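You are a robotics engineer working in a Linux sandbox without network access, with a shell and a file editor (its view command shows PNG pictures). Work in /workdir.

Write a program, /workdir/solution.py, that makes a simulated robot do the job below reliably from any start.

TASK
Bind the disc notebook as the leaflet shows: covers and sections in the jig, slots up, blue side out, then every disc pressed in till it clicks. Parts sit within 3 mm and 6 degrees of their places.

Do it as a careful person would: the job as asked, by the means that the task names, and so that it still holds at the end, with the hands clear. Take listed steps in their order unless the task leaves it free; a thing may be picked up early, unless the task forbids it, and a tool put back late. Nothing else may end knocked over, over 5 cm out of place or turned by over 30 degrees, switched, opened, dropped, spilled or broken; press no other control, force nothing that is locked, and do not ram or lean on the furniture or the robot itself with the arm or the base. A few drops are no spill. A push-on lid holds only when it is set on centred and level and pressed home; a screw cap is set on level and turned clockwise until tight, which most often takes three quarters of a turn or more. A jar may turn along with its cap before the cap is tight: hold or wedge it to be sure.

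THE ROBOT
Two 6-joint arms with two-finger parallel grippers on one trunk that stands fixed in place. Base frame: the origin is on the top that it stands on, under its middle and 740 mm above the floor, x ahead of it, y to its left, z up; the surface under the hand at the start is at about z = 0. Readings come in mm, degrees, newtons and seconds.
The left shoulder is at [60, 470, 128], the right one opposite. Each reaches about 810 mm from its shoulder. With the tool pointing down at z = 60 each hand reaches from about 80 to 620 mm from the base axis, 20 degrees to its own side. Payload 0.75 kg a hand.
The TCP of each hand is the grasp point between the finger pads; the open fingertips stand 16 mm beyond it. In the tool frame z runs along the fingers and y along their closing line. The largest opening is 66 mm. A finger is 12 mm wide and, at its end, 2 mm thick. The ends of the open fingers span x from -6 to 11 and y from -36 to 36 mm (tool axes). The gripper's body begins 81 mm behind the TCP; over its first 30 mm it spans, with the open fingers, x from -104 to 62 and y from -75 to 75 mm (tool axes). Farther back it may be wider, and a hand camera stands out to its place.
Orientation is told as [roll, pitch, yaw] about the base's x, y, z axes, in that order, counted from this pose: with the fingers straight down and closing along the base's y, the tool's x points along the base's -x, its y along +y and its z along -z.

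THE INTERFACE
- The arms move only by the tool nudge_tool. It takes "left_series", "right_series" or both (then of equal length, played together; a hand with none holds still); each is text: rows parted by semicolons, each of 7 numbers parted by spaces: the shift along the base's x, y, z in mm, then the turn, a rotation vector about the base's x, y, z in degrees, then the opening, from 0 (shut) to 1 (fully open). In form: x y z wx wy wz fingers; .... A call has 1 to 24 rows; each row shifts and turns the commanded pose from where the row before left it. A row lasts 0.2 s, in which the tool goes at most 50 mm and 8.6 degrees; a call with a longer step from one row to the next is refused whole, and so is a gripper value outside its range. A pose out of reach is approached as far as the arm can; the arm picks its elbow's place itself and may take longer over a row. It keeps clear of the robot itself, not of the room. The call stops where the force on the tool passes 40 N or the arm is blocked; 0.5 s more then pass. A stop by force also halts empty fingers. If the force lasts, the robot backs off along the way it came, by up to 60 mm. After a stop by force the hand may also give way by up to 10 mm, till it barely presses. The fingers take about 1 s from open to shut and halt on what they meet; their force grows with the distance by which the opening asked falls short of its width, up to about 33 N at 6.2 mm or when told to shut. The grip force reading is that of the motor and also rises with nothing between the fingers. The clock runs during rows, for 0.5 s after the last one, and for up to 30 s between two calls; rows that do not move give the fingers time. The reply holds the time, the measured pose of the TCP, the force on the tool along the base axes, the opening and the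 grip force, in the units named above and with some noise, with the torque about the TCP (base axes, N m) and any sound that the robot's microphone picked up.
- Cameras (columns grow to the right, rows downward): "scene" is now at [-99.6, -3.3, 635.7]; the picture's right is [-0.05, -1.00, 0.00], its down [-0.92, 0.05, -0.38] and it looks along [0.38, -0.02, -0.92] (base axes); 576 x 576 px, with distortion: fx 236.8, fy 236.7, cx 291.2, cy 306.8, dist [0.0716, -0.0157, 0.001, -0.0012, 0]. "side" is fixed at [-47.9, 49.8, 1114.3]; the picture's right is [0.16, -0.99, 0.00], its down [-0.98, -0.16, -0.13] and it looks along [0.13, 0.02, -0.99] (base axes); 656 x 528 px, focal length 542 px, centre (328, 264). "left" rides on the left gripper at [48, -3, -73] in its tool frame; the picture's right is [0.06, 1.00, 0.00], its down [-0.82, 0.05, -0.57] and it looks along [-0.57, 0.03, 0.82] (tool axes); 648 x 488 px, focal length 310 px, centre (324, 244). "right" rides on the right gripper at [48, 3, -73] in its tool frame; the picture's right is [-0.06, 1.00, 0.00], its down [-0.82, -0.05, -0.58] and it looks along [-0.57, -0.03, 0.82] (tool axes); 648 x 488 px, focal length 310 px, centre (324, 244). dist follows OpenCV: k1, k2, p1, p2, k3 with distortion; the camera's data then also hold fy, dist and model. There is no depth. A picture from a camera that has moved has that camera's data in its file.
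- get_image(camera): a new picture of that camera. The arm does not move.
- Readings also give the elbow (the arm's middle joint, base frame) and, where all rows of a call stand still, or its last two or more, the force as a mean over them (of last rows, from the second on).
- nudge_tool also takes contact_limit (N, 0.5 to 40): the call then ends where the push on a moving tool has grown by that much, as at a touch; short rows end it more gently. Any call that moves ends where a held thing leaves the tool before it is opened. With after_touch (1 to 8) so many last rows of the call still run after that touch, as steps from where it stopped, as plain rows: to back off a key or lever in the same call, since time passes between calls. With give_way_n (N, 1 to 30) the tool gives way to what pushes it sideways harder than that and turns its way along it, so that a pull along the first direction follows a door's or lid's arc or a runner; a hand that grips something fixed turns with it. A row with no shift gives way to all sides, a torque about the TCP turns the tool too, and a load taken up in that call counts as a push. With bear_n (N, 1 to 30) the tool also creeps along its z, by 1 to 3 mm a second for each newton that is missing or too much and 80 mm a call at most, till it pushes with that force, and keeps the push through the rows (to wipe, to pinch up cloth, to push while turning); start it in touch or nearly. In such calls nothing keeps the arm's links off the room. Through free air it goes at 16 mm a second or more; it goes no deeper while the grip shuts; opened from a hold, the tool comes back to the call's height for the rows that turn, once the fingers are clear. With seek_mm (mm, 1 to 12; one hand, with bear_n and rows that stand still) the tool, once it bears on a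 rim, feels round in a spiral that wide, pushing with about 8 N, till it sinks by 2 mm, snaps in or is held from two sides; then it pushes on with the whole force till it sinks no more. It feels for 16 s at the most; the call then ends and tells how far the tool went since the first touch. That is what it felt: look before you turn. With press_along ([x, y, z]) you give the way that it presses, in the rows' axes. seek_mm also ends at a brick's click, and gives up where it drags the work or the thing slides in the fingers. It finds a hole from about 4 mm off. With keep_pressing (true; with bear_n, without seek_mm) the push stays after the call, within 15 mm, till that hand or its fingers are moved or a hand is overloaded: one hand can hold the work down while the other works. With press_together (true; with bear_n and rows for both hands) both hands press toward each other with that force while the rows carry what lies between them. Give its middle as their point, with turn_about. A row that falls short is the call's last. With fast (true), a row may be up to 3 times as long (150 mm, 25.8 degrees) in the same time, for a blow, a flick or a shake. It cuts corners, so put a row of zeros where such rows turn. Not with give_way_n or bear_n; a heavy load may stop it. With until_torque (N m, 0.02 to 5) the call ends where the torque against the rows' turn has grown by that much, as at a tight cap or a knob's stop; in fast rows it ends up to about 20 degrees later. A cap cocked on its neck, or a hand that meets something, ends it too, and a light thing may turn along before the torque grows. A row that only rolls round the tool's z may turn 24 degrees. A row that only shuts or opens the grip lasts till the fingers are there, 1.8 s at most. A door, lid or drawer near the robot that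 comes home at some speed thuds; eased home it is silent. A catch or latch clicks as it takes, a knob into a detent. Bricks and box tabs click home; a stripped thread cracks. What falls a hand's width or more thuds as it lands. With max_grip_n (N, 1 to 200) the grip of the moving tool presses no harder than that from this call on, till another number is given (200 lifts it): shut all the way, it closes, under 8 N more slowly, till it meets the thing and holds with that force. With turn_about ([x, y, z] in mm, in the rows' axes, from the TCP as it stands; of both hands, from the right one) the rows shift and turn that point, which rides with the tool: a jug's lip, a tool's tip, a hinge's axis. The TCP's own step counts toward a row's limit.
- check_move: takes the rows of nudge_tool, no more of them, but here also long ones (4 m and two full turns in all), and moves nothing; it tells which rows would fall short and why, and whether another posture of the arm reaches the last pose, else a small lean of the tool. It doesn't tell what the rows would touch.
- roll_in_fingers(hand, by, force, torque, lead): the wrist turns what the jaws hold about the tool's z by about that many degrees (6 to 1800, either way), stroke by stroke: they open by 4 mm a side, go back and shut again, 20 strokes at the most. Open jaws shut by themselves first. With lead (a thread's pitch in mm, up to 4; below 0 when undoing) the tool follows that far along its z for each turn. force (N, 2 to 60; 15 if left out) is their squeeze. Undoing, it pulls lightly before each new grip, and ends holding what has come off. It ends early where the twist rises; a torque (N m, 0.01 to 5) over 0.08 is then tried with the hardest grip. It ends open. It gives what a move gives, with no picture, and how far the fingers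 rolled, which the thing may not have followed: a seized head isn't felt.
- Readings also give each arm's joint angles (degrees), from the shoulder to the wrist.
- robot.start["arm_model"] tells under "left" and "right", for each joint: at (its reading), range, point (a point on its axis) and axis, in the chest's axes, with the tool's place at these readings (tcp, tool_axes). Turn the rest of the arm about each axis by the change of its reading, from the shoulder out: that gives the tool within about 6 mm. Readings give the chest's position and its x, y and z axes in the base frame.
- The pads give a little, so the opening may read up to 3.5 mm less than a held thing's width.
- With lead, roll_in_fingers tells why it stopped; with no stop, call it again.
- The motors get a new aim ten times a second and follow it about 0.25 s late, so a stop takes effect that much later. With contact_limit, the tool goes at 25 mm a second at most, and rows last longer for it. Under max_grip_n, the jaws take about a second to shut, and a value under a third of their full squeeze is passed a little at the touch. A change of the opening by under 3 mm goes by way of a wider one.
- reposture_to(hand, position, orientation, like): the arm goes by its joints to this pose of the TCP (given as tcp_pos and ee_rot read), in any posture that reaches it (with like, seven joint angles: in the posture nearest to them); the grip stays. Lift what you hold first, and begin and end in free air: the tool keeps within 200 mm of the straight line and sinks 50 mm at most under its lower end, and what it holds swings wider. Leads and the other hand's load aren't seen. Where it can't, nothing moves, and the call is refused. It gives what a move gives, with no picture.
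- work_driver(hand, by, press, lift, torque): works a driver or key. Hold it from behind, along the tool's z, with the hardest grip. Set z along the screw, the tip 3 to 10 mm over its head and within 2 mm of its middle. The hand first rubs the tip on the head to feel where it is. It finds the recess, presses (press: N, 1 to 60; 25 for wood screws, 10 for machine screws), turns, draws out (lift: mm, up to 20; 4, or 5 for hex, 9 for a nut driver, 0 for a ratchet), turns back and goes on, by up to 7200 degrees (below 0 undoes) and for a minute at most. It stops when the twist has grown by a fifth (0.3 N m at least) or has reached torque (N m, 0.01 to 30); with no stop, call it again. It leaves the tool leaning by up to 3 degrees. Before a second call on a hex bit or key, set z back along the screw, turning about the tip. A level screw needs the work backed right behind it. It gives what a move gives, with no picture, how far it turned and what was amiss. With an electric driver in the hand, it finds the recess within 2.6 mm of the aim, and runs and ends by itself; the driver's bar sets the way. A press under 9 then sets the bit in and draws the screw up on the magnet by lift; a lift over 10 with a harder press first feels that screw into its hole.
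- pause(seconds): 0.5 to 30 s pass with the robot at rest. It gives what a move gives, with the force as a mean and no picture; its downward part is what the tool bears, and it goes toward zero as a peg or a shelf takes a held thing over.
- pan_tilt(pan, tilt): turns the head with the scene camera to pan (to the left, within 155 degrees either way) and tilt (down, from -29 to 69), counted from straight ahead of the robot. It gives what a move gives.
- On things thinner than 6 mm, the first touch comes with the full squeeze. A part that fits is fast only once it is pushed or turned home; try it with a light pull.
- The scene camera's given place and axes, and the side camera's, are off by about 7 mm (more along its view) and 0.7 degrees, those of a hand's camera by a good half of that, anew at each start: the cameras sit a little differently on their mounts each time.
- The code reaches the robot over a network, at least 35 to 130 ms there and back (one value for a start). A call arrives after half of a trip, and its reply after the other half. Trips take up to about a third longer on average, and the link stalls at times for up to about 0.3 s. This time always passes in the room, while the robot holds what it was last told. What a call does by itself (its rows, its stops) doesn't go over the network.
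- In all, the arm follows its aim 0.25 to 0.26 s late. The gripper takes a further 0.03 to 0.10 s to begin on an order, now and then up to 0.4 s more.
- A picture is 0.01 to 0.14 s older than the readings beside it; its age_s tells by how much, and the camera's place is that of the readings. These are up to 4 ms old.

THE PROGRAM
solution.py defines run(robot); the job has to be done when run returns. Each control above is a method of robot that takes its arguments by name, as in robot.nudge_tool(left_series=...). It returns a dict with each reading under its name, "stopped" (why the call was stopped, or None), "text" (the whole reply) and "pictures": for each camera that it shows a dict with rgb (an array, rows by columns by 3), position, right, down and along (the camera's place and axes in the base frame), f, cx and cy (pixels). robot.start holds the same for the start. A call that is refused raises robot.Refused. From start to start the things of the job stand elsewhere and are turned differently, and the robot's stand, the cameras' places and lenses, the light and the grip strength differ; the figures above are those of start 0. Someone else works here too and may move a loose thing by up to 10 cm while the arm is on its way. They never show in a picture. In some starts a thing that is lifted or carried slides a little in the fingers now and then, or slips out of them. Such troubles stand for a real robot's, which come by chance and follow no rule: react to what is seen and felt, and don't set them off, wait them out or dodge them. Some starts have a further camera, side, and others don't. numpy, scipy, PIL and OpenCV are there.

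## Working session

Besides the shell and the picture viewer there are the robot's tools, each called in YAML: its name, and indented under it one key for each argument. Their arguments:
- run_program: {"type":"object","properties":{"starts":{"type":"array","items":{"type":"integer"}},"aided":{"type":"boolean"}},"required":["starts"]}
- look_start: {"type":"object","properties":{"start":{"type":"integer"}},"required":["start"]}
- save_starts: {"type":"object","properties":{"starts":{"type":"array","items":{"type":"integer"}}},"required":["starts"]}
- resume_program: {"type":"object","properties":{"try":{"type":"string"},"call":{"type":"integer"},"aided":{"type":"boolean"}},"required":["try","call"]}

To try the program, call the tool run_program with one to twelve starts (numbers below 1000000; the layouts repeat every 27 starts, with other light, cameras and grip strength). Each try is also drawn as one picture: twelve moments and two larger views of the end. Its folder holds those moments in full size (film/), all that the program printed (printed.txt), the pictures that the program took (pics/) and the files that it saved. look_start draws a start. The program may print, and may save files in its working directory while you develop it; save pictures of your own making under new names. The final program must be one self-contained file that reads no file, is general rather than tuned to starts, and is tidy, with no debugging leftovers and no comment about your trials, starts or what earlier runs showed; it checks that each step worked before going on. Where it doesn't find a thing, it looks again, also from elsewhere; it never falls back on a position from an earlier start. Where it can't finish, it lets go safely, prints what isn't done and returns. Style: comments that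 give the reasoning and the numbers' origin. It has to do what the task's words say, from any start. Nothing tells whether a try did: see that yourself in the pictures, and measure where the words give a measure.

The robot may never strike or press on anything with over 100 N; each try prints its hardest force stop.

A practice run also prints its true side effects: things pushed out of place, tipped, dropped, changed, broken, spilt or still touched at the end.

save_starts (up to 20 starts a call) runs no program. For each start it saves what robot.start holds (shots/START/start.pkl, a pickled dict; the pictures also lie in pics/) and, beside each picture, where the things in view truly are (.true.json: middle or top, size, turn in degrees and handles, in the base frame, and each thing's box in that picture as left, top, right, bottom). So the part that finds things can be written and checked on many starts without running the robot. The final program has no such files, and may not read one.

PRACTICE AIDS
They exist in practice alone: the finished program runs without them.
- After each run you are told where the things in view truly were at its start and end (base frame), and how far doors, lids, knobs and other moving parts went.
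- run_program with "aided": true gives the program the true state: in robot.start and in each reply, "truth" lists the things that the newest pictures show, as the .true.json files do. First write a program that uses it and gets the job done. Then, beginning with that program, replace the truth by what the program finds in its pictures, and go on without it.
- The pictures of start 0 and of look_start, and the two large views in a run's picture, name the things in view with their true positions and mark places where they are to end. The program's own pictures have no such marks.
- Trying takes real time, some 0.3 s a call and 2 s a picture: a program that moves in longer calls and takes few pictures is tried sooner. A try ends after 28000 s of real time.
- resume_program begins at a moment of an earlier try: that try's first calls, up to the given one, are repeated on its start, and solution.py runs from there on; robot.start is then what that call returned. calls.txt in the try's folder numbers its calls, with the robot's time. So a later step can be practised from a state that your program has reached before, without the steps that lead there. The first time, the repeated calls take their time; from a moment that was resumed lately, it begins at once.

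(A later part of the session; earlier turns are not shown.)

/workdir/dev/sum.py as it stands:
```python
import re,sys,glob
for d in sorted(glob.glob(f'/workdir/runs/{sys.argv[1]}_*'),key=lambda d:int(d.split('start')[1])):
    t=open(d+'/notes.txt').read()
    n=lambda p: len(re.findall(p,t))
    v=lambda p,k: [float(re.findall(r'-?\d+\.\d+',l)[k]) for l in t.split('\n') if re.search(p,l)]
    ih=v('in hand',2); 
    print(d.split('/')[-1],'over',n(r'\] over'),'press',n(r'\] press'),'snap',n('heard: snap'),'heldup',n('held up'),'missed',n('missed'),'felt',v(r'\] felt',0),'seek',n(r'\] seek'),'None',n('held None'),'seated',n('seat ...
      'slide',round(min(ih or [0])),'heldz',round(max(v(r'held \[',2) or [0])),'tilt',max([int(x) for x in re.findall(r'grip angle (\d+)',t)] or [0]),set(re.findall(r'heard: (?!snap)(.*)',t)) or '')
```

run_program:
  starts: [2014,2017,2020,2023,3036,3024,3025,3026,3027,3049,3050,3029]

```text
start 2014: the program ran to its end; ended at 825 s after 458 calls; force stops 0; side effects: none; picture: runs/026_start2014/film.png
truly, at the start (base frame, mm): black back cover middle [159.0, 229.0, 62.0], turned -101.0 degrees; yellow leaf section middle [204.0, 221.0, 62.0], turned -101.0 degrees; white leaf section middle [293.0, 204.0, 62.0], turned -101.0 degrees; pink leaf section middle [116.0, 237.0, 62.0], turned -101.0 degrees; blue front cover middle [250.0, 212.0, 62.0], turned -101.0 degrees; binding disc middle [185.0, -231.0, 32.0], turned -115.0 degrees; binding disc middle [168.0, -268.0, 32.0], turned -115.0 degrees; binding disc middle [150.0, -304.0, 32.0], turned -115.0 degrees; binding disc middle [133.0, -340.0, 32.0], turned -115.0 degrees; binding disc middle [239.0, -280.0, 32.0], turned -115.0 degrees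; binding disc middle [222.0, -316.0, 32.0], turned -115.0 degrees; binding disc middle [205.0, -352.0, 32.0], turned -115.0 degrees; disc notebook leaflet middle [451.0, -52.0, 133.0], turned -89.0 degrees; sheet rack middle [204.0, 221.0, 21.0], turned -101.0 degrees; disc stand middle [190.0, -300.0, 11.0], turned -115.0 degrees; left clip middle [540.0, -453.0, 64.0], turned to -0.0 degrees (shut 0.0, open 100.0)
truly, at the end (base frame, mm): black back cover middle [216.0, -49.0, 62.0], turned -90.0 degrees; yellow leaf section middle [212.0, -49.0, 62.0], turned -90.0 degrees; white leaf section middle [206.0, -50.0, 62.0], turned -90.0 degrees; pink leaf section middle [198.0, -50.0, 62.0], turned -90.0 degrees; blue front cover middle [194.0, -50.0, 62.0], turned -90.0 degrees; binding disc middle [206.0, -125.0, 120.0], turned -90.0 degrees; binding disc middle [205.0, 0.0, 120.0], turned -90.0 degrees; binding disc middle [206.0, -50.0, 120.0], turned -90.0 degrees; binding disc middle [206.0, -100.0, 120.0], turned -90.0 degrees; binding disc middle [205.0, 25.0, 120.0], turned -89.0 degrees; binding disc middle [206.0, -25.0, 120.0], turned -90.0 degrees; binding disc middle [206.0, -75.0, 120.0], turned -90.0 degrees; disc stand middle [207.0, -288.0, 11.0], turned -114.0 degrees; sheet rack middle [203.0, 221.0, 21.0], turned -101.0 degrees; left clip middle [540.0, -453.0, 64.0], turned to -0.0 degrees (shut 0.0, open 100.0); box lid middle [560.0, -550.0, 78.0], turned -78.0 degrees
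truly, parts that move: left clip turns from 0 (shut) to 100 (open) degrees: -0 at the start, -0 to -0 on the way, -0 at the end
The notebook is bound: five sheets in order, blue side out, and seven discs clicked in.

start 2017: the program ran to its end; ended at 895 s after 467 calls; force stops 0; side effects: none; picture: runs/026_start2017/film.png
truly, at the start (base frame, mm): black back cover middle [106.0, 210.0, 62.0], turned -64.0 degrees; yellow leaf section middle [147.0, 231.0, 62.0], turned -64.0 degrees; white leaf section middle [228.0, 270.0, 62.0], turned -64.0 degrees; pink leaf section middle [67.0, 191.0, 62.0], turned -64.0 degrees; blue front cover middle [189.0, 251.0, 62.0], turned -64.0 degrees; binding disc middle [50.0, -214.0, 32.0], turned -112.0 degrees; binding disc middle [35.0, -251.0, 32.0], turned -112.0 degrees; binding disc middle [20.0, -288.0, 32.0], turned -112.0 degrees; binding disc middle [5.0, -325.0, 32.0], turned -112.0 degrees; binding disc middle [108.0, -258.0, 32.0], turned -112.0 degrees; binding disc middle [93.0, -295.0, 32.0], turned -112.0 degrees; binding disc middle [78.0, -333.0, 32.0], turned -112.0 degrees; disc notebook leaflet middle [432.0, -33.0, 133.0], turned -83.0 degrees; sheet rack middle [147.0, 231.0, 21.0], turned -64.0 degrees; disc stand middle [59.0, -282.0, 11.0], turned -112.0 degrees; left clip middle [540.0, -453.0, 64.0], turned to -0.0 degrees (shut 0.0, open 100.0)
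truly, at the end (base frame, mm): black back cover middle [217.0, -50.0, 62.0], turned -90.0 degrees; yellow leaf section middle [210.0, -50.0, 62.0], turned -90.0 degrees; white leaf section middle [204.0, -50.0, 62.0], turned -90.0 degrees; pink leaf section middle [198.0, -50.0, 62.0], turned -90.0 degrees; blue front cover middle [194.0, -50.0, 62.0], turned -90.0 degrees; binding disc middle [204.0, -125.0, 120.0], turned -90.0 degrees; binding disc middle [204.0, 25.0, 120.0], turned -91.0 degrees; binding disc middle [204.0, -25.0, 120.0], turned -90.0 degrees; binding disc middle [204.0, -75.0, 120.0], turned -90.0 degrees; binding disc middle [204.0, 0.0, 120.0], turned -90.0 degrees; binding disc middle [204.0, -50.0, 120.0], turned -91.0 degrees; binding disc middle [204.0, -100.0, 120.0], turned -90.0 degrees; left clip middle [540.0, -453.0, 64.0], turned to -0.0 degrees (shut 0.0, open 100.0); sheet rack middle [147.0, 231.0, 21.0], turned -64.0 degrees; box lid middle [560.0, -550.0, 78.0], turned -78.0 degrees; pen pot middle [560.0, 470.0, 49.0], turned -90.0 degrees
truly, parts that move: left clip turns from 0 (shut) to 100 (open) degrees: -0 at the start, -0 to -0 on the way, -0 at the end
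The notebook is bound: five sheets in order, blue side out, and seven discs clicked in.

start 2020: the program ran to its end; ended at 875 s after 503 calls; force stops 0; side effects: db disc0 on the floor; picture: runs/026_start2020/film.png
truly, at the start (base frame, mm): black back cover middle [36.0, 262.0, 62.0], turned -101.0 degrees; yellow leaf section middle [81.0, 252.0, 62.0], turned -101.0 degrees; white leaf section middle [170.0, 235.0, 62.0], turned -101.0 degrees; pink leaf section middle [-7.0, 270.0, 62.0], turned -101.0 degrees; blue front cover middle [127.0, 243.0, 62.0], turned -101.0 degrees; binding disc middle [45.0, -227.0, 32.0], turned -93.0 degrees; binding disc middle [43.0, -267.0, 32.0], turned -93.0 degrees; binding disc middle [40.0, -307.0, 32.0], turned -93.0 degrees; binding disc middle [38.0, -347.0, 32.0], turned -93.0 degrees; binding disc middle [114.0, -251.0, 32.0], turned -93.0 degrees; binding disc middle [111.0, -291.0, 32.0], turned -93.0 degrees; binding disc middle [109.0, -331.0, 32.0], turned -93.0 degrees; disc notebook leaflet middle [374.0, -106.0, 133.0], turned -76.0 degrees; sheet rack middle [81.0, 252.0, 21.0], turned -101.0 degrees; disc stand middle [75.0, -289.0, 11.0], turned -93.0 degrees; left clip middle [490.0, -453.0, 64.0], turned to -0.0 degrees (shut 0.0, open 100.0)
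truly, at the end (base frame, mm): black back cover middle [167.0, -50.0, 62.0], turned -90.0 degrees; yellow leaf section middle [161.0, -50.0, 62.0], turned -90.0 degrees; white leaf section middle [154.0, -50.0, 62.0], turned -90.0 degrees; pink leaf section middle [148.0, -50.0, 62.0], turned -90.0 degrees; blue front cover middle [144.0, -50.0, 62.0], turned -90.0 degrees; binding disc middle [-1447.0, -412.0, -722.0], turned -78.0 degrees; binding disc middle [154.0, 0.0, 120.0], turned -90.0 degrees; binding disc middle [154.0, -50.0, 120.0], turned -90.0 degrees; binding disc middle [154.0, -100.0, 120.0], turned -90.0 degrees; binding disc middle [154.0, 25.0, 120.0], turned -90.0 degrees; binding disc middle [154.0, -25.0, 120.0], turned -90.0 degrees; binding disc middle [154.0, -75.0, 120.0], turned -90.0 degrees; left clip middle [490.0, -453.0, 64.0], turned to -0.0 degrees (shut 0.0, open 100.0); box lid middle [510.0, -550.0, 78.0], turned -78.0 degrees; clip box middle [510.0, -550.0, 38.0], turned -78.0 degrees; sheet rack middle [81.0, 253.0, 21.0], turned -101.0 degrees
truly, parts that move: left clip turns from 0 (shut) to 100 (open) degrees: -0 at the start, -0 to -0 on the way, -0 at the end
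Not done: a disc was not found. Sheets not in the jig: none; discs not pressed in: 1.

start 2023: the program ran to its end; ended at 803 s after 435 calls; force stops 0; side effects: none; picture: runs/026_start2023/film.png
truly, at the start (base frame, mm): black back cover middle [47.0, 282.0, 62.0], turned -109.0 degrees; yellow leaf section middle [91.0, 266.0, 62.0], turned -109.0 degrees; white leaf section middle [176.0, 237.0, 62.0], turned -109.0 degrees; pink leaf section middle [-1.0, 276.0, 62.0], turned -109.0 degrees; blue front cover middle [135.0, 251.0, 62.0], turned -109.0 degrees; binding disc middle [48.0, -192.0, 32.0], turned -123.0 degrees; binding disc middle [27.0, -226.0, 32.0], turned -123.0 degrees; binding disc middle [5.0, -260.0, 32.0], turned -123.0 degrees; binding disc middle [-16.0, -293.0, 32.0], turned -123.0 degrees; binding disc middle [96.0, -247.0, 32.0], turned -123.0 degrees; binding disc middle [75.0, -280.0, 32.0], turned -123.0 degrees; binding disc middle [53.0, -314.0, 32.0], turned -123.0 degrees; box lid middle [510.0, -500.0, 78.0], turned -78.0 degrees; left clip middle [489.0, -403.0, 64.0], turned to -0.0 degrees (shut 0.0, open 100.0); clip box middle [510.0, -500.0, 38.0], turned -78.0 degrees; right clip middle [531.0, -597.0, 64.0], turned to -0.0 degrees (shut 0.0, open 100.0)
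truly, at the end (base frame, mm): black back cover middle [167.0, 0.0, 62.0], turned -90.0 degrees; yellow leaf section middle [160.0, 0.0, 62.0], turned -90.0 degrees; white leaf section middle [154.0, 0.0, 62.0], turned -90.0 degrees; pink leaf section middle [148.0, 0.0, 62.0], turned -90.0 degrees; blue front cover middle [144.0, 0.0, 62.0], turned -90.0 degrees; binding disc middle [154.0, -75.0, 120.0], turned -90.0 degrees; binding disc middle [154.0, 75.0, 120.0], turned -91.0 degrees; binding disc middle [154.0, 25.0, 120.0], turned -90.0 degrees; binding disc middle [154.0, 0.0, 120.0], turned -90.0 degrees; binding disc middle [154.0, 50.0, 120.0], turned -90.0 degrees; binding disc middle [154.0, -25.0, 120.0], turned -90.0 degrees; binding disc middle [154.0, -50.0, 120.0], turned -90.0 degrees; left clip middle [489.0, -403.0, 64.0], turned to -0.0 degrees (shut 0.0, open 100.0); box lid middle [510.0, -500.0, 78.0], turned -78.0 degrees; pen pot middle [510.0, 520.0, 49.0], turned -90.0 degrees; clip box middle [510.0, -500.0, 38.0], turned -78.0 degrees
truly, parts that move: left clip turns from 0 (shut) to 100 (open) degrees: -0 at the start, -0 to -0 on the way, -0 at the end; right clip turns from 0 (shut) to 100 (open) degrees: -0 at the start, -0 to -0 on the way, -0 at the end
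The notebook is bound: five sheets in order, blue side out, and seven discs clicked in.

start 3036: the program ran to its end; ended at 770 s after 430 calls; force stops 0; side effects: none; picture: runs/026_start3036/film.png
truly, at the start (base frame, mm): black back cover middle [149.0, -234.0, 62.0], turned 97.0 degrees; yellow leaf section middle [103.0, -239.0, 62.0], turned 97.0 degrees; white leaf section middle [13.0, -250.0, 62.0], turned 97.0 degrees; pink leaf section middle [192.0, -229.0, 62.0], turned 97.0 degrees; blue front cover middle [57.0, -245.0, 62.0], turned 97.0 degrees; binding disc middle [161.0, 242.0, 32.0], turned 89.0 degrees; binding disc middle [161.0, 282.0, 32.0], turned 89.0 degrees; binding disc middle [162.0, 322.0, 32.0], turned 89.0 degrees; binding disc middle [162.0, 362.0, 32.0], turned 89.0 degrees; binding disc middle [91.0, 263.0, 32.0], turned 89.0 degrees; binding disc middle [91.0, 303.0, 32.0], turned 89.0 degrees; binding disc middle [92.0, 343.0, 32.0], turned 89.0 degrees; disc stand middle [127.0, 302.0, 11.0], turned 89.0 degrees; sheet rack middle [103.0, -239.0, 21.0], turned 97.0 degrees
truly, at the end (base frame, mm): black back cover middle [85.0, 50.0, 62.0], turned 90.0 degrees; yellow leaf section middle [89.0, 50.0, 62.0], turned 90.0 degrees; white leaf section middle [96.0, 50.0, 62.0], turned 90.0 degrees; pink leaf section middle [102.0, 50.0, 62.0], turned 90.0 degrees; blue front cover middle [106.0, 50.0, 62.0], turned 90.0 degrees; binding disc middle [96.0, 125.0, 120.0], turned 90.0 degrees; binding disc middle [96.0, 0.0, 120.0], turned 90.0 degrees; binding disc middle [96.0, 25.0, 120.0], turned 90.0 degrees; binding disc middle [96.0, 75.0, 120.0], turned 90.0 degrees; binding disc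 middle [96.0, -25.0, 120.0], turned 90.0 degrees; binding disc middle [96.0, 50.0, 120.0], turned 90.0 degrees; binding disc middle [96.0, 100.0, 120.0], turned 90.0 degrees; disc stand middle [136.0, 283.0, 11.0], turned 95.0 degrees; sheet rack middle [101.0, -239.0, 21.0], turned 97.0 degrees
truly, parts that move: left clip turns from 0 (shut) to 100 (open) degrees: -0 at the start, -0 to -0 on the way, -0 at the end
The notebook is bound: five sheets in order, blue side out, and seven discs clicked in.

start 3024: the program ran to its end; ended at 878 s after 478 calls; force stops 0; side effects: none; picture: runs/026_start3024/film.png
truly, at the start (base frame, mm): black back cover middle [48.0, 201.0, 62.0], turned -86.0 degrees; yellow leaf section middle [94.0, 204.0, 62.0], turned -86.0 degrees; white leaf section middle [184.0, 210.0, 62.0], turned -86.0 degrees; pink leaf section middle [4.0, 198.0, 62.0], turned -86.0 degrees; blue front cover middle [140.0, 207.0, 62.0], turned -86.0 degrees; binding disc middle [72.0, -222.0, 32.0], turned -111.0 degrees; binding disc middle [58.0, -259.0, 32.0], turned -111.0 degrees; binding disc middle [43.0, -296.0, 32.0], turned -111.0 degrees; binding disc middle [29.0, -334.0, 32.0], turned -111.0 degrees; binding disc middle [130.0, -266.0, 32.0], turned -111.0 degrees; binding disc middle [116.0, -303.0, 32.0], turned -111.0 degrees; binding disc middle [101.0, -340.0, 32.0], turned -111.0 degrees; disc notebook leaflet middle [472.0, -106.0, 133.0], turned -105.0 degrees; sheet rack middle [94.0, 204.0, 21.0], turned -86.0 degrees; disc stand middle [82.0, -290.0, 11.0], turned -111.0 degrees; left clip middle [540.0, -453.0, 64.0], turned to -0.0 degrees (shut 0.0, open 100.0)
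truly, at the end (base frame, mm): black back cover middle [217.0, -50.0, 62.0], turned -90.0 degrees; yellow leaf section middle [210.0, -49.0, 62.0], turned -90.0 degrees; white leaf section middle [204.0, -50.0, 62.0], turned -90.0 degrees; pink leaf section middle [198.0, -50.0, 62.0], turned -90.0 degrees; blue front cover middle [194.0, -50.0, 62.0], turned -90.0 degrees; binding disc middle [204.0, -125.0, 120.0], turned -90.0 degrees; binding disc middle [204.0, 0.0, 120.0], turned -90.0 degrees; binding disc middle [204.0, -50.0, 120.0], turned -90.0 degrees; binding disc middle [204.0, -100.0, 120.0], turned -90.0 degrees; binding disc middle [204.0, 25.0, 120.0], turned -90.0 degrees; binding disc middle [204.0, -25.0, 120.0], turned -90.0 degrees; binding disc middle [204.0, -75.0, 120.0], turned -90.0 degrees; left clip middle [540.0, -453.0, 64.0], turned to -0.0 degrees (shut 0.0, open 100.0); disc stand middle [89.0, -271.0, 11.0], turned -108.0 degrees; box lid middle [560.0, -550.0, 78.0], turned -78.0 degrees; pen pot middle [560.0, 470.0, 49.0], turned -90.0 degrees
truly, parts that move: left clip turns from 0 (shut) to 100 (open) degrees: -0 at the start, -0 to -0 on the way, -0 at the end
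The notebook is bound: five sheets in order, blue side out, and seven discs clicked in.

start 3025: the program ran to its end; ended at 825 s after 434 calls; force stops 0; side effects: none; picture: runs/026_start3025/film.png
truly, at the start (base frame, mm): black back cover middle [41.0, 176.0, 62.0], turned -61.0 degrees; yellow leaf section middle [82.0, 199.0, 62.0], turned -61.0 degrees; white leaf section middle [161.0, 242.0, 62.0], turned -61.0 degrees; pink leaf section middle [3.0, 156.0, 62.0], turned -61.0 degrees; blue front cover middle [122.0, 221.0, 62.0], turned -61.0 degrees; binding disc middle [241.0, -262.0, 32.0], turned -108.0 degrees; binding disc middle [229.0, -300.0, 32.0], turned -108.0 degrees; binding disc middle [217.0, -338.0, 32.0], turned -108.0 degrees; binding disc middle [205.0, -376.0, 32.0], turned -108.0 degrees; binding disc middle [301.0, -302.0, 32.0], turned -108.0 degrees; binding disc middle [289.0, -340.0, 32.0], turned -108.0 degrees; binding disc middle [277.0, -378.0, 32.0], turned -108.0 degrees; pen pot middle [510.0, 470.0, 49.0], turned -90.0 degrees; disc stand middle [255.0, -329.0, 11.0], turned -108.0 degrees; left clip middle [490.0, -453.0, 64.0], turned to -0.0 degrees (shut 0.0, open 100.0); box lid middle [510.0, -550.0, 78.0], turned -78.0 degrees
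truly, at the end (base frame, mm): black back cover middle [167.0, -49.0, 62.0], turned -90.0 degrees; yellow leaf section middle [160.0, -49.0, 62.0], turned -90.0 degrees; white leaf section middle [154.0, -50.0, 62.0], turned -90.0 degrees; pink leaf section middle [148.0, -50.0, 62.0], turned -90.0 degrees; blue front cover middle [144.0, -50.0, 62.0], turned -90.0 degrees; binding disc middle [154.0, 25.0, 120.0], turned -90.0 degrees; binding disc middle [154.0, -25.0, 120.0], turned -90.0 degrees; binding disc middle [154.0, -75.0, 120.0], turned -90.0 degrees; binding disc middle [154.0, -100.0, 120.0], turned -90.0 degrees; binding disc middle [154.0, -125.0, 120.0], turned -90.0 degrees; binding disc middle [154.0, 0.0, 120.0], turned -90.0 degrees; binding disc middle [154.0, -50.0, 120.0], turned -90.0 degrees; disc stand middle [255.0, -327.0, 11.0], turned -108.0 degrees; left clip middle [490.0, -453.0, 64.0], turned to -0.0 degrees (shut 0.0, open 100.0); box lid middle [510.0, -550.0, 78.0], turned -78.0 degrees; pen pot middle [510.0, 470.0, 49.0], turned -90.0 degrees
truly, parts that move: left clip turns from 0 (shut) to 100 (open) degrees: -0 at the start, -0 to -0 on the way, -0 at the end
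The notebook is bound: five sheets in order, blue side out, and seven discs clicked in.

start 3026: the program ran to its end; ended at 789 s after 434 calls; force stops 0; side effects: none; picture: runs/026_start3026/film.png
truly, at the start (base frame, mm): black back cover middle [101.0, 256.0, 62.0], turned -75.0 degrees; yellow leaf section middle [146.0, 268.0, 62.0], turned -75.0 degrees; white leaf section middle [233.0, 291.0, 62.0], turned -75.0 degrees; pink leaf section middle [59.0, 245.0, 62.0], turned -75.0 degrees; blue front cover middle [191.0, 280.0, 62.0], turned -75.0 degrees; binding disc middle [65.0, -226.0, 32.0], turned -96.0 degrees; binding disc middle [61.0, -265.0, 32.0], turned -96.0 degrees; binding disc middle [56.0, -305.0, 32.0], turned -96.0 degrees; binding disc middle [52.0, -345.0, 32.0], turned -96.0 degrees; binding disc middle [132.0, -253.0, 32.0], turned -96.0 degrees; binding disc middle [128.0, -293.0, 32.0], turned -96.0 degrees; binding disc middle [123.0, -333.0, 32.0], turned -96.0 degrees; disc notebook leaflet middle [422.0, 38.0, 133.0], turned -93.0 degrees; sheet rack middle [146.0, 268.0, 21.0], turned -75.0 degrees; left clip middle [489.0, -403.0, 64.0], turned to -0.0 degrees (shut 0.0, open 100.0); disc stand middle [92.0, -289.0, 11.0], turned -96.0 degrees
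truly, at the end (base frame, mm): black back cover middle [166.0, 1.0, 62.0], turned -90.0 degrees; yellow leaf section middle [162.0, 1.0, 62.0], turned -90.0 degrees; white leaf section middle [154.0, 0.0, 62.0], turned -90.0 degrees; pink leaf section middle [148.0, 0.0, 62.0], turned -90.0 degrees; blue front cover middle [144.0, 0.0, 62.0], turned -90.0 degrees; binding disc middle [154.0, -75.0, 120.0], turned -90.0 degrees; binding disc middle [154.0, 50.0, 120.0], turned -90.0 degrees; binding disc middle [154.0, 0.0, 120.0], turned -90.0 degrees; binding disc middle [154.0, -50.0, 120.0], turned -90.0 degrees; binding disc middle [154.0, 75.0, 120.0], turned -90.0 degrees; binding disc middle [154.0, 25.0, 120.0], turned -90.0 degrees; binding disc middle [154.0, -25.0, 120.0], turned -90.0 degrees; left clip middle [489.0, -403.0, 64.0], turned to -0.0 degrees (shut 0.0, open 100.0); box lid middle [510.0, -500.0, 78.0], turned -78.0 degrees; sheet rack middle [146.0, 268.0, 21.0], turned -75.0 degrees; pen pot middle [510.0, 520.0, 49.0], turned -90.0 degrees
truly, parts that move: left clip turns from 0 (shut) to 100 (open) degrees: -0 at the start, -0 to -0 on the way, -0 at the end
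The notebook is bound: five sheets in order, blue side out, and seven discs clicked in.

start 3027: the program ran to its end; ended at 757 s after 416 calls; force stops 0; side effects: none; picture: runs/026_start3027/film.png
truly, at the start (base frame, mm): black back cover middle [149.0, 211.0, 62.0], turned -67.0 degrees; yellow leaf section middle [191.0, 229.0, 62.0], turned -67.0 degrees; white leaf section middle [275.0, 264.0, 62.0], turned -67.0 degrees; pink leaf section middle [108.0, 194.0, 62.0], turned -67.0 degrees; blue front cover middle [234.0, 247.0, 62.0], turned -67.0 degrees; binding disc middle [45.0, -199.0, 32.0], turned -72.0 degrees; binding disc middle [57.0, -237.0, 32.0], turned -72.0 degrees; binding disc middle [70.0, -275.0, 32.0], turned -72.0 degrees; binding disc middle [82.0, -313.0, 32.0], turned -72.0 degrees; binding disc middle [118.0, -196.0, 32.0], turned -72.0 degrees; binding disc middle [130.0, -234.0, 32.0], turned -72.0 degrees; binding disc middle [143.0, -272.0, 32.0], turned -72.0 degrees; disc notebook leaflet middle [393.0, -125.0, 133.0], turned -97.0 degrees; sheet rack middle [191.0, 229.0, 21.0], turned -67.0 degrees; disc stand middle [96.0, -245.0, 11.0], turned -72.0 degrees; left clip middle [539.0, -453.0, 64.0], turned to -0.0 degrees (shut 0.0, open 100.0)
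truly, at the end (base frame, mm): black back cover middle [217.0, -50.0, 62.0], turned -90.0 degrees; yellow leaf section middle [210.0, -50.0, 62.0], turned -90.0 degrees; white leaf section middle [204.0, -50.0, 62.0], turned -90.0 degrees; pink leaf section middle [198.0, -50.0, 62.0], turned -90.0 degrees; blue front cover middle [194.0, -50.0, 62.0], turned -90.0 degrees; binding disc middle [204.0, 25.0, 120.0], turned -90.0 degrees; binding disc middle [204.0, -25.0, 120.0], turned -90.0 degrees; binding disc middle [204.0, -75.0, 120.0], turned -90.0 degrees; binding disc middle [204.0, -100.0, 120.0], turned -90.0 degrees; binding disc middle [204.0, -125.0, 120.0], turned -90.0 degrees; binding disc middle [204.0, 0.0, 120.0], turned -90.0 degrees; binding disc middle [204.0, -50.0, 120.0], turned -90.0 degrees; sheet rack middle [191.0, 229.0, 21.0], turned -67.0 degrees; left clip middle [539.0, -453.0, 64.0], turned to -0.0 degrees (shut 0.0, open 100.0); box lid middle [560.0, -550.0, 78.0], turned -78.0 degrees; disc stand middle [96.0, -240.0, 11.0], turned -70.0 degrees
truly, parts that move: left clip turns from 0 (shut) to 100 (open) degrees: -0 at the start, -0 to -0 on the way, -0 at the end
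The notebook is bound: five sheets in order, blue side out, and seven discs clicked in.

start 3049: the program ran to its end; ended at 715 s after 405 calls; force stops 0; side effects: none; picture: runs/026_start3049/film.png
truly, at the start (base frame, mm): black back cover middle [47.0, 282.0, 62.0], turned -109.0 degrees; yellow leaf section middle [91.0, 266.0, 62.0], turned -109.0 degrees; white leaf section middle [176.0, 237.0, 62.0], turned -109.0 degrees; pink leaf section middle [-1.0, 276.0, 62.0], turned -109.0 degrees; blue front cover middle [135.0, 251.0, 62.0], turned -109.0 degrees; binding disc middle [48.0, -192.0, 32.0], turned -123.0 degrees; binding disc middle [27.0, -226.0, 32.0], turned -123.0 degrees; binding disc middle [5.0, -260.0, 32.0], turned -123.0 degrees; binding disc middle [-16.0, -293.0, 32.0], turned -123.0 degrees; binding disc middle [96.0, -247.0, 32.0], turned -123.0 degrees; binding disc middle [75.0, -280.0, 32.0], turned -123.0 degrees; binding disc middle [53.0, -314.0, 32.0], turned -123.0 degrees; box lid middle [510.0, -500.0, 78.0], turned -78.0 degrees; left clip middle [489.0, -403.0, 64.0], turned to -0.0 degrees (shut 0.0, open 100.0); clip box middle [510.0, -500.0, 38.0], turned -78.0 degrees; right clip middle [531.0, -597.0, 64.0], turned to -0.0 degrees (shut 0.0, open 100.0)
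truly, at the end (base frame, mm): black back cover middle [165.0, 0.0, 62.0], turned -90.0 degrees; yellow leaf section middle [161.0, 0.0, 62.0], turned -90.0 degrees; white leaf section middle [154.0, 0.0, 62.0], turned -90.0 degrees; pink leaf section middle [148.0, 0.0, 62.0], turned -90.0 degrees; blue front cover middle [144.0, 0.0, 62.0], turned -90.0 degrees; binding disc middle [154.0, -75.0, 120.0], turned -90.0 degrees; binding disc middle [154.0, 75.0, 120.0], turned -90.0 degrees; binding disc middle [154.0, 25.0, 120.0], turned -91.0 degrees; binding disc middle [154.0, 0.0, 120.0], turned -90.0 degrees; binding disc middle [154.0, 50.0, 120.0], turned -90.0 degrees; binding disc middle [154.0, -25.0, 120.0], turned -90.0 degrees; binding disc middle [154.0, -50.0, 120.0], turned -90.0 degrees; left clip middle [489.0, -403.0, 64.0], turned to -0.0 degrees (shut 0.0, open 100.0); box lid middle [510.0, -500.0, 78.0], turned -78.0 degrees; pen pot middle [510.0, 520.0, 49.0], turned -90.0 degrees; clip box middle [510.0, -500.0, 38.0], turned -78.0 degrees
truly, parts that move: left clip turns from 0 (shut) to 100 (open) degrees: -0 at the start, -0 to -0 on the way, -0 at the end; right clip turns from 0 (shut) to 100 (open) degrees: -0 at the start, -0 to -0 on the way, -0 at the end
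The notebook is bound: five sheets in order, blue side out, and seven discs clicked in.

start 3050: the program ran to its end; ended at 807 s after 447 calls; force stops 0; side effects: none; picture: runs/026_start3050/film.png
truly, at the start (base frame, mm): black back cover middle [144.0, 226.0, 62.0], turned -98.0 degrees; yellow leaf section middle [190.0, 220.0, 62.0], turned -98.0 degrees; white leaf section middle [279.0, 208.0, 62.0], turned -98.0 degrees; pink leaf section middle [101.0, 232.0, 62.0], turned -98.0 degrees; blue front cover middle [236.0, 214.0, 62.0], turned -98.0 degrees; binding disc middle [152.0, -224.0, 32.0], turned -91.0 degrees; binding disc middle [151.0, -264.0, 32.0], turned -91.0 degrees; binding disc middle [150.0, -304.0, 32.0], turned -91.0 degrees; binding disc middle [149.0, -344.0, 32.0], turned -91.0 degrees; binding disc middle [221.0, -246.0, 32.0], turned -91.0 degrees; binding disc middle [220.0, -286.0, 32.0], turned -91.0 degrees; binding disc middle [219.0, -326.0, 32.0], turned -91.0 degrees; disc notebook leaflet middle [426.0, -99.0, 133.0], turned -88.0 degrees; sheet rack middle [190.0, 220.0, 21.0], turned -98.0 degrees; disc stand middle [184.0, -285.0, 11.0], turned -91.0 degrees; left clip middle [539.0, -453.0, 64.0], turned to -0.0 degrees (shut 0.0, open 100.0)
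truly, at the end (base frame, mm): black back cover middle [215.0, -50.0, 62.0], turned -90.0 degrees; yellow leaf section middle [211.0, -50.0, 62.0], turned -90.0 degrees; white leaf section middle [204.0, -50.0, 62.0], turned -90.0 degrees; pink leaf section middle [198.0, -50.0, 62.0], turned -90.0 degrees; blue front cover middle [194.0, -50.0, 62.0], turned -90.0 degrees; binding disc middle [204.0, 25.0, 120.0], turned -90.0 degrees; binding disc middle [204.0, -25.0, 120.0], turned -90.0 degrees; binding disc middle [204.0, -75.0, 120.0], turned -90.0 degrees; binding disc middle [204.0, -100.0, 120.0], turned -90.0 degrees; binding disc middle [204.0, -125.0, 120.0], turned -90.0 degrees; binding disc middle [204.0, 0.0, 120.0], turned -90.0 degrees; binding disc middle [204.0, -50.0, 120.0], turned -90.0 degrees; disc stand middle [189.0, -274.0, 11.0], turned -95.0 degrees; left clip middle [539.0, -453.0, 64.0], turned to -0.0 degrees (shut 0.0, open 100.0); sheet rack middle [187.0, 221.0, 21.0], turned -98.0 degrees; box lid middle [560.0, -550.0, 78.0], turned -78.0 degrees
truly, parts that move: left clip turns from 0 (shut) to 100 (open) degrees: -0 at the start, -0 to -0 on the way, -0 at the end
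The notebook is bound: five sheets in order, blue side out, and seven discs clicked in.

start 3029: the program ran to its end; ended at 735 s after 413 calls; force stops 0; side effects: none; picture: runs/026_start3029/film.png
truly, at the start (base frame, mm): black back cover middle [99.0, 255.0, 62.0], turned -77.0 degrees; yellow leaf section middle [144.0, 265.0, 62.0], turned -77.0 degrees; white leaf section middle [232.0, 285.0, 62.0], turned -77.0 degrees; pink leaf section middle [56.0, 246.0, 62.0], turned -77.0 degrees; blue front cover middle [190.0, 275.0, 62.0], turned -77.0 degrees; binding disc middle [-25.0, -210.0, 32.0], turned -58.0 degrees; binding disc middle [-4.0, -244.0, 32.0], turned -58.0 degrees; binding disc middle [17.0, -278.0, 32.0], turned -58.0 degrees; binding disc middle [38.0, -312.0, 32.0], turned -58.0 degrees; binding disc middle [45.0, -190.0, 32.0], turned -58.0 degrees; binding disc middle [66.0, -224.0, 32.0], turned -58.0 degrees; binding disc middle [87.0, -258.0, 32.0], turned -58.0 degrees; disc notebook leaflet middle [407.0, 18.0, 133.0], turned -91.0 degrees; sheet rack middle [144.0, 265.0, 21.0], turned -77.0 degrees; left clip middle [490.0, -403.0, 64.0], turned to -0.0 degrees (shut 0.0, open 100.0); disc stand middle [35.0, -243.0, 11.0], turned -58.0 degrees
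truly, at the end (base frame, mm): black back cover middle [167.0, 0.0, 62.0], turned -90.0 degrees; yellow leaf section middle [160.0, 0.0, 62.0], turned -90.0 degrees; white leaf section middle [154.0, 0.0, 62.0], turned -90.0 degrees; pink leaf section middle [148.0, 0.0, 62.0], turned -90.0 degrees; blue front cover middle [144.0, 1.0, 62.0], turned -90.0 degrees; binding disc middle [154.0, 75.0, 120.0], turned -90.0 degrees; binding disc middle [154.0, 25.0, 120.0], turned -90.0 degrees; binding disc middle [154.0, -25.0, 120.0], turned -90.0 degrees; binding disc middle [154.0, -50.0, 120.0], turned -90.0 degrees; binding disc middle [154.0, -75.0, 120.0], turned -90.0 degrees; binding disc middle [154.0, 50.0, 120.0], turned -90.0 degrees; binding disc middle [154.0, 0.0, 120.0], turned -90.0 degrees; left clip middle [490.0, -403.0, 64.0], turned to -0.0 degrees (shut 0.0, open 100.0); box lid middle [510.0, -500.0, 78.0], turned -78.0 degrees; sheet rack middle [144.0, 265.0, 21.0], turned -77.0 degrees; pen pot middle [510.0, 520.0, 49.0], turned -90.0 degrees
truly, parts that move: left clip turns from 0 (shut) to 100 (open) degrees: -0 at the start, -0 to -0 on the way, -0 at the end
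The notebook is bound: five sheets in order, blue side out, and seven discs clicked in.
```

```bash
cd /workdir && python3 dev/sum.py 026; grep -n -B12 -A22 "slipped" runs/026_start2020/notes.txt | cut -c1-200 | head -80
```

```text
026_start2014 over 7 press 7 snap 7 heldup 0 missed 0 felt [] seek 0 None 0 seated 5 pack 8 STOP 0 REF 0 reach 0 slide -2 heldz 16 tilt 0 
026_start2017 over 8 press 9 snap 7 heldup 0 missed 0 felt [] seek 0 None 0 seated 5 pack 9 STOP 0 REF 0 reach 0 slide -2 heldz 18 tilt 7 
026_start2020 over 6 press 6 snap 6 heldup 0 missed 0 felt [] seek 30 None 0 seated 5 pack 7 STOP 0 REF 0 reach 0 slide -2 heldz 18 tilt 7 {'thud, thud, thud'}
026_start2023 over 7 press 7 snap 7 heldup 0 missed 0 felt [] seek 0 None 0 seated 5 pack 8 STOP 0 REF 0 reach 0 slide -6 heldz 17 tilt 7 
026_start3024 over 7 press 7 snap 7 heldup 0 missed 0 felt [] seek 0 None 0 seated 5 pack 8 STOP 0 REF 0 reach 0 slide -4 heldz 16 tilt 7 
026_start3025 over 8 press 9 snap 7 heldup 0 missed 0 felt [] seek 0 None 0 seated 5 pack 9 STOP 0 REF 0 reach 0 slide -2 heldz 17 tilt 0 
026_start3026 over 7 press 7 snap 7 heldup 0 missed 0 felt [] seek 0 None 0 seated 5 pack 8 STOP 0 REF 0 reach 0 slide -4 heldz 22 tilt 7 
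026_start3027 over 7 press 7 snap 7 heldup 0 missed 0 felt [] seek 0 None 0 seated 5 pack 8 STOP 0 REF 0 reach 0 slide -3 heldz 17 tilt 0 
026_start3029 over 7 press 7 snap 7 heldup 0 missed 0 felt [] seek 0 None 0 seated 5 pack 8 STOP 0 REF 0 reach 0 slide 0 heldz 17 tilt 7 
026_start3036 over 7 press 7 snap 7 heldup 0 missed 0 felt [] seek 0 None 0 seated 5 pack 8 STOP 0 REF 0 reach 0 slide -3 heldz 15 tilt 0 
026_start3049 over 7 press 7 snap 7 heldup 0 missed 0 felt [] seek 0 None 0 seated 5 pack 8 STOP 0 REF 0 reach 0 slide -2 heldz 21 tilt 7 
026_start3050 over 7 press 7 snap 7 heldup 0 missed 0 felt [] seek 0 None 0 seated 5 pack 8 STOP 0 REF 0 reach 0 slide 0 heldz 16 tilt 7 
```

View /workdir/runs/026_start2020/film.png

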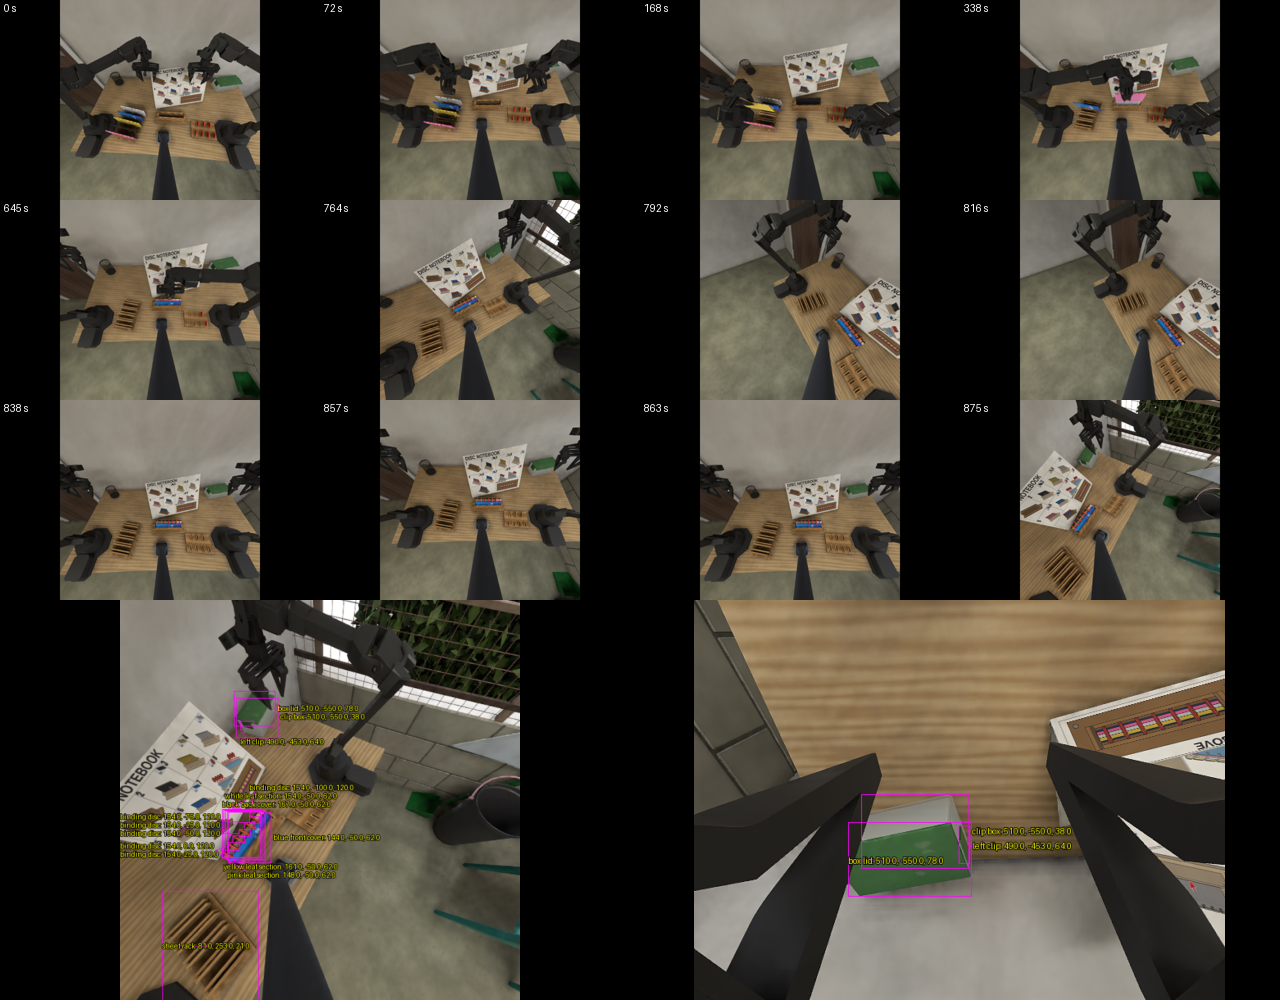

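```bash
cd /workdir && grep -n -B15 -A10 thud runs/026_start2020/notes.txt | head -150; cat runs/026_start2020/printed.txt | tail -20
```

```text
79-[260] grip angle 0 224.48
80-[265] last look [-0.42 -0.49  0.14 -1.18  0.09 -0.55] 0.47 1.0
81-[268] taken [-0.68 -1.00 -0.49 -0.28 -0.00 -0.15] 4.0
82-[269] slid [-30.00  27.00   0.00] [ 0.80 -0.60  0.26 -0.39  0.08  0.38] [1.4, -5.8, -0.8]
83-[272] held [-0.10  0.00 16.40] pack [0.80 0.40] 1.12
84-[278] over [-0.18 -0.17 17.05]
85-[279] TEXT heard: snap
86-[279] press [ 0.18 -1.32 -1.53] [-0.1, 5.1, 12.4]
87-[283] CHECKPOINT disc 1 wall 563 sim 523.4
88-[287] stand 12 [  47.60 -264.60] -90.8 0.95
89-[287] disc 1 [ 1.93 -0.86 -0.32 -1.00  0.01  0.88] 0.66 1.0
90-[288] grip angle 0 229.34
91-[292] last look [ 0.27 -0.03 -0.02 -0.98 -0.00  1.20] 0.57 0.96
92-[295] taken [-1.87  0.22  0.54 -0.10  0.04  0.58] 4.0
93-[296] slid [-9.00 12.00  0.00] [ 1.79 -1.79  0.65 -0.30 -0.07 -0.21] [3.3, -7.6, 1.7]
94:[297] TEXT heard: thud, thud, thud
95-[299] held [-1.10  0.00 18.40] pack [0.60 0.20] 1.08
96-[305] over [-0.31 -0.45 19.56]
97-[306] TEXT heard: snap
98-[306] press [ 0.16 -0.96 -1.30] [-0.1, 3.5, 12.6]
99-[310] CHECKPOINT disc 2 wall 616 sim 574.8
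100-[314] stand 12 [  39.60 -252.60] -96.3 0.98
101-[314] disc 5 [ 0.30 -1.24  1.08 -1.45  0.08  2.61] 0.57 1.0
102-[315] grip angle 0 212.59
103-[319] last look [ 0.57 -0.28  0.03  0.23 -0.01  0.04] 0.54 1.0
104-[322] taken [-0.95 -0.03 -0.20  0.06  0.17  0.16] 4.0
Not done: a disc was not found. Sheets not in the jig: none; discs not pressed in: 1.
```

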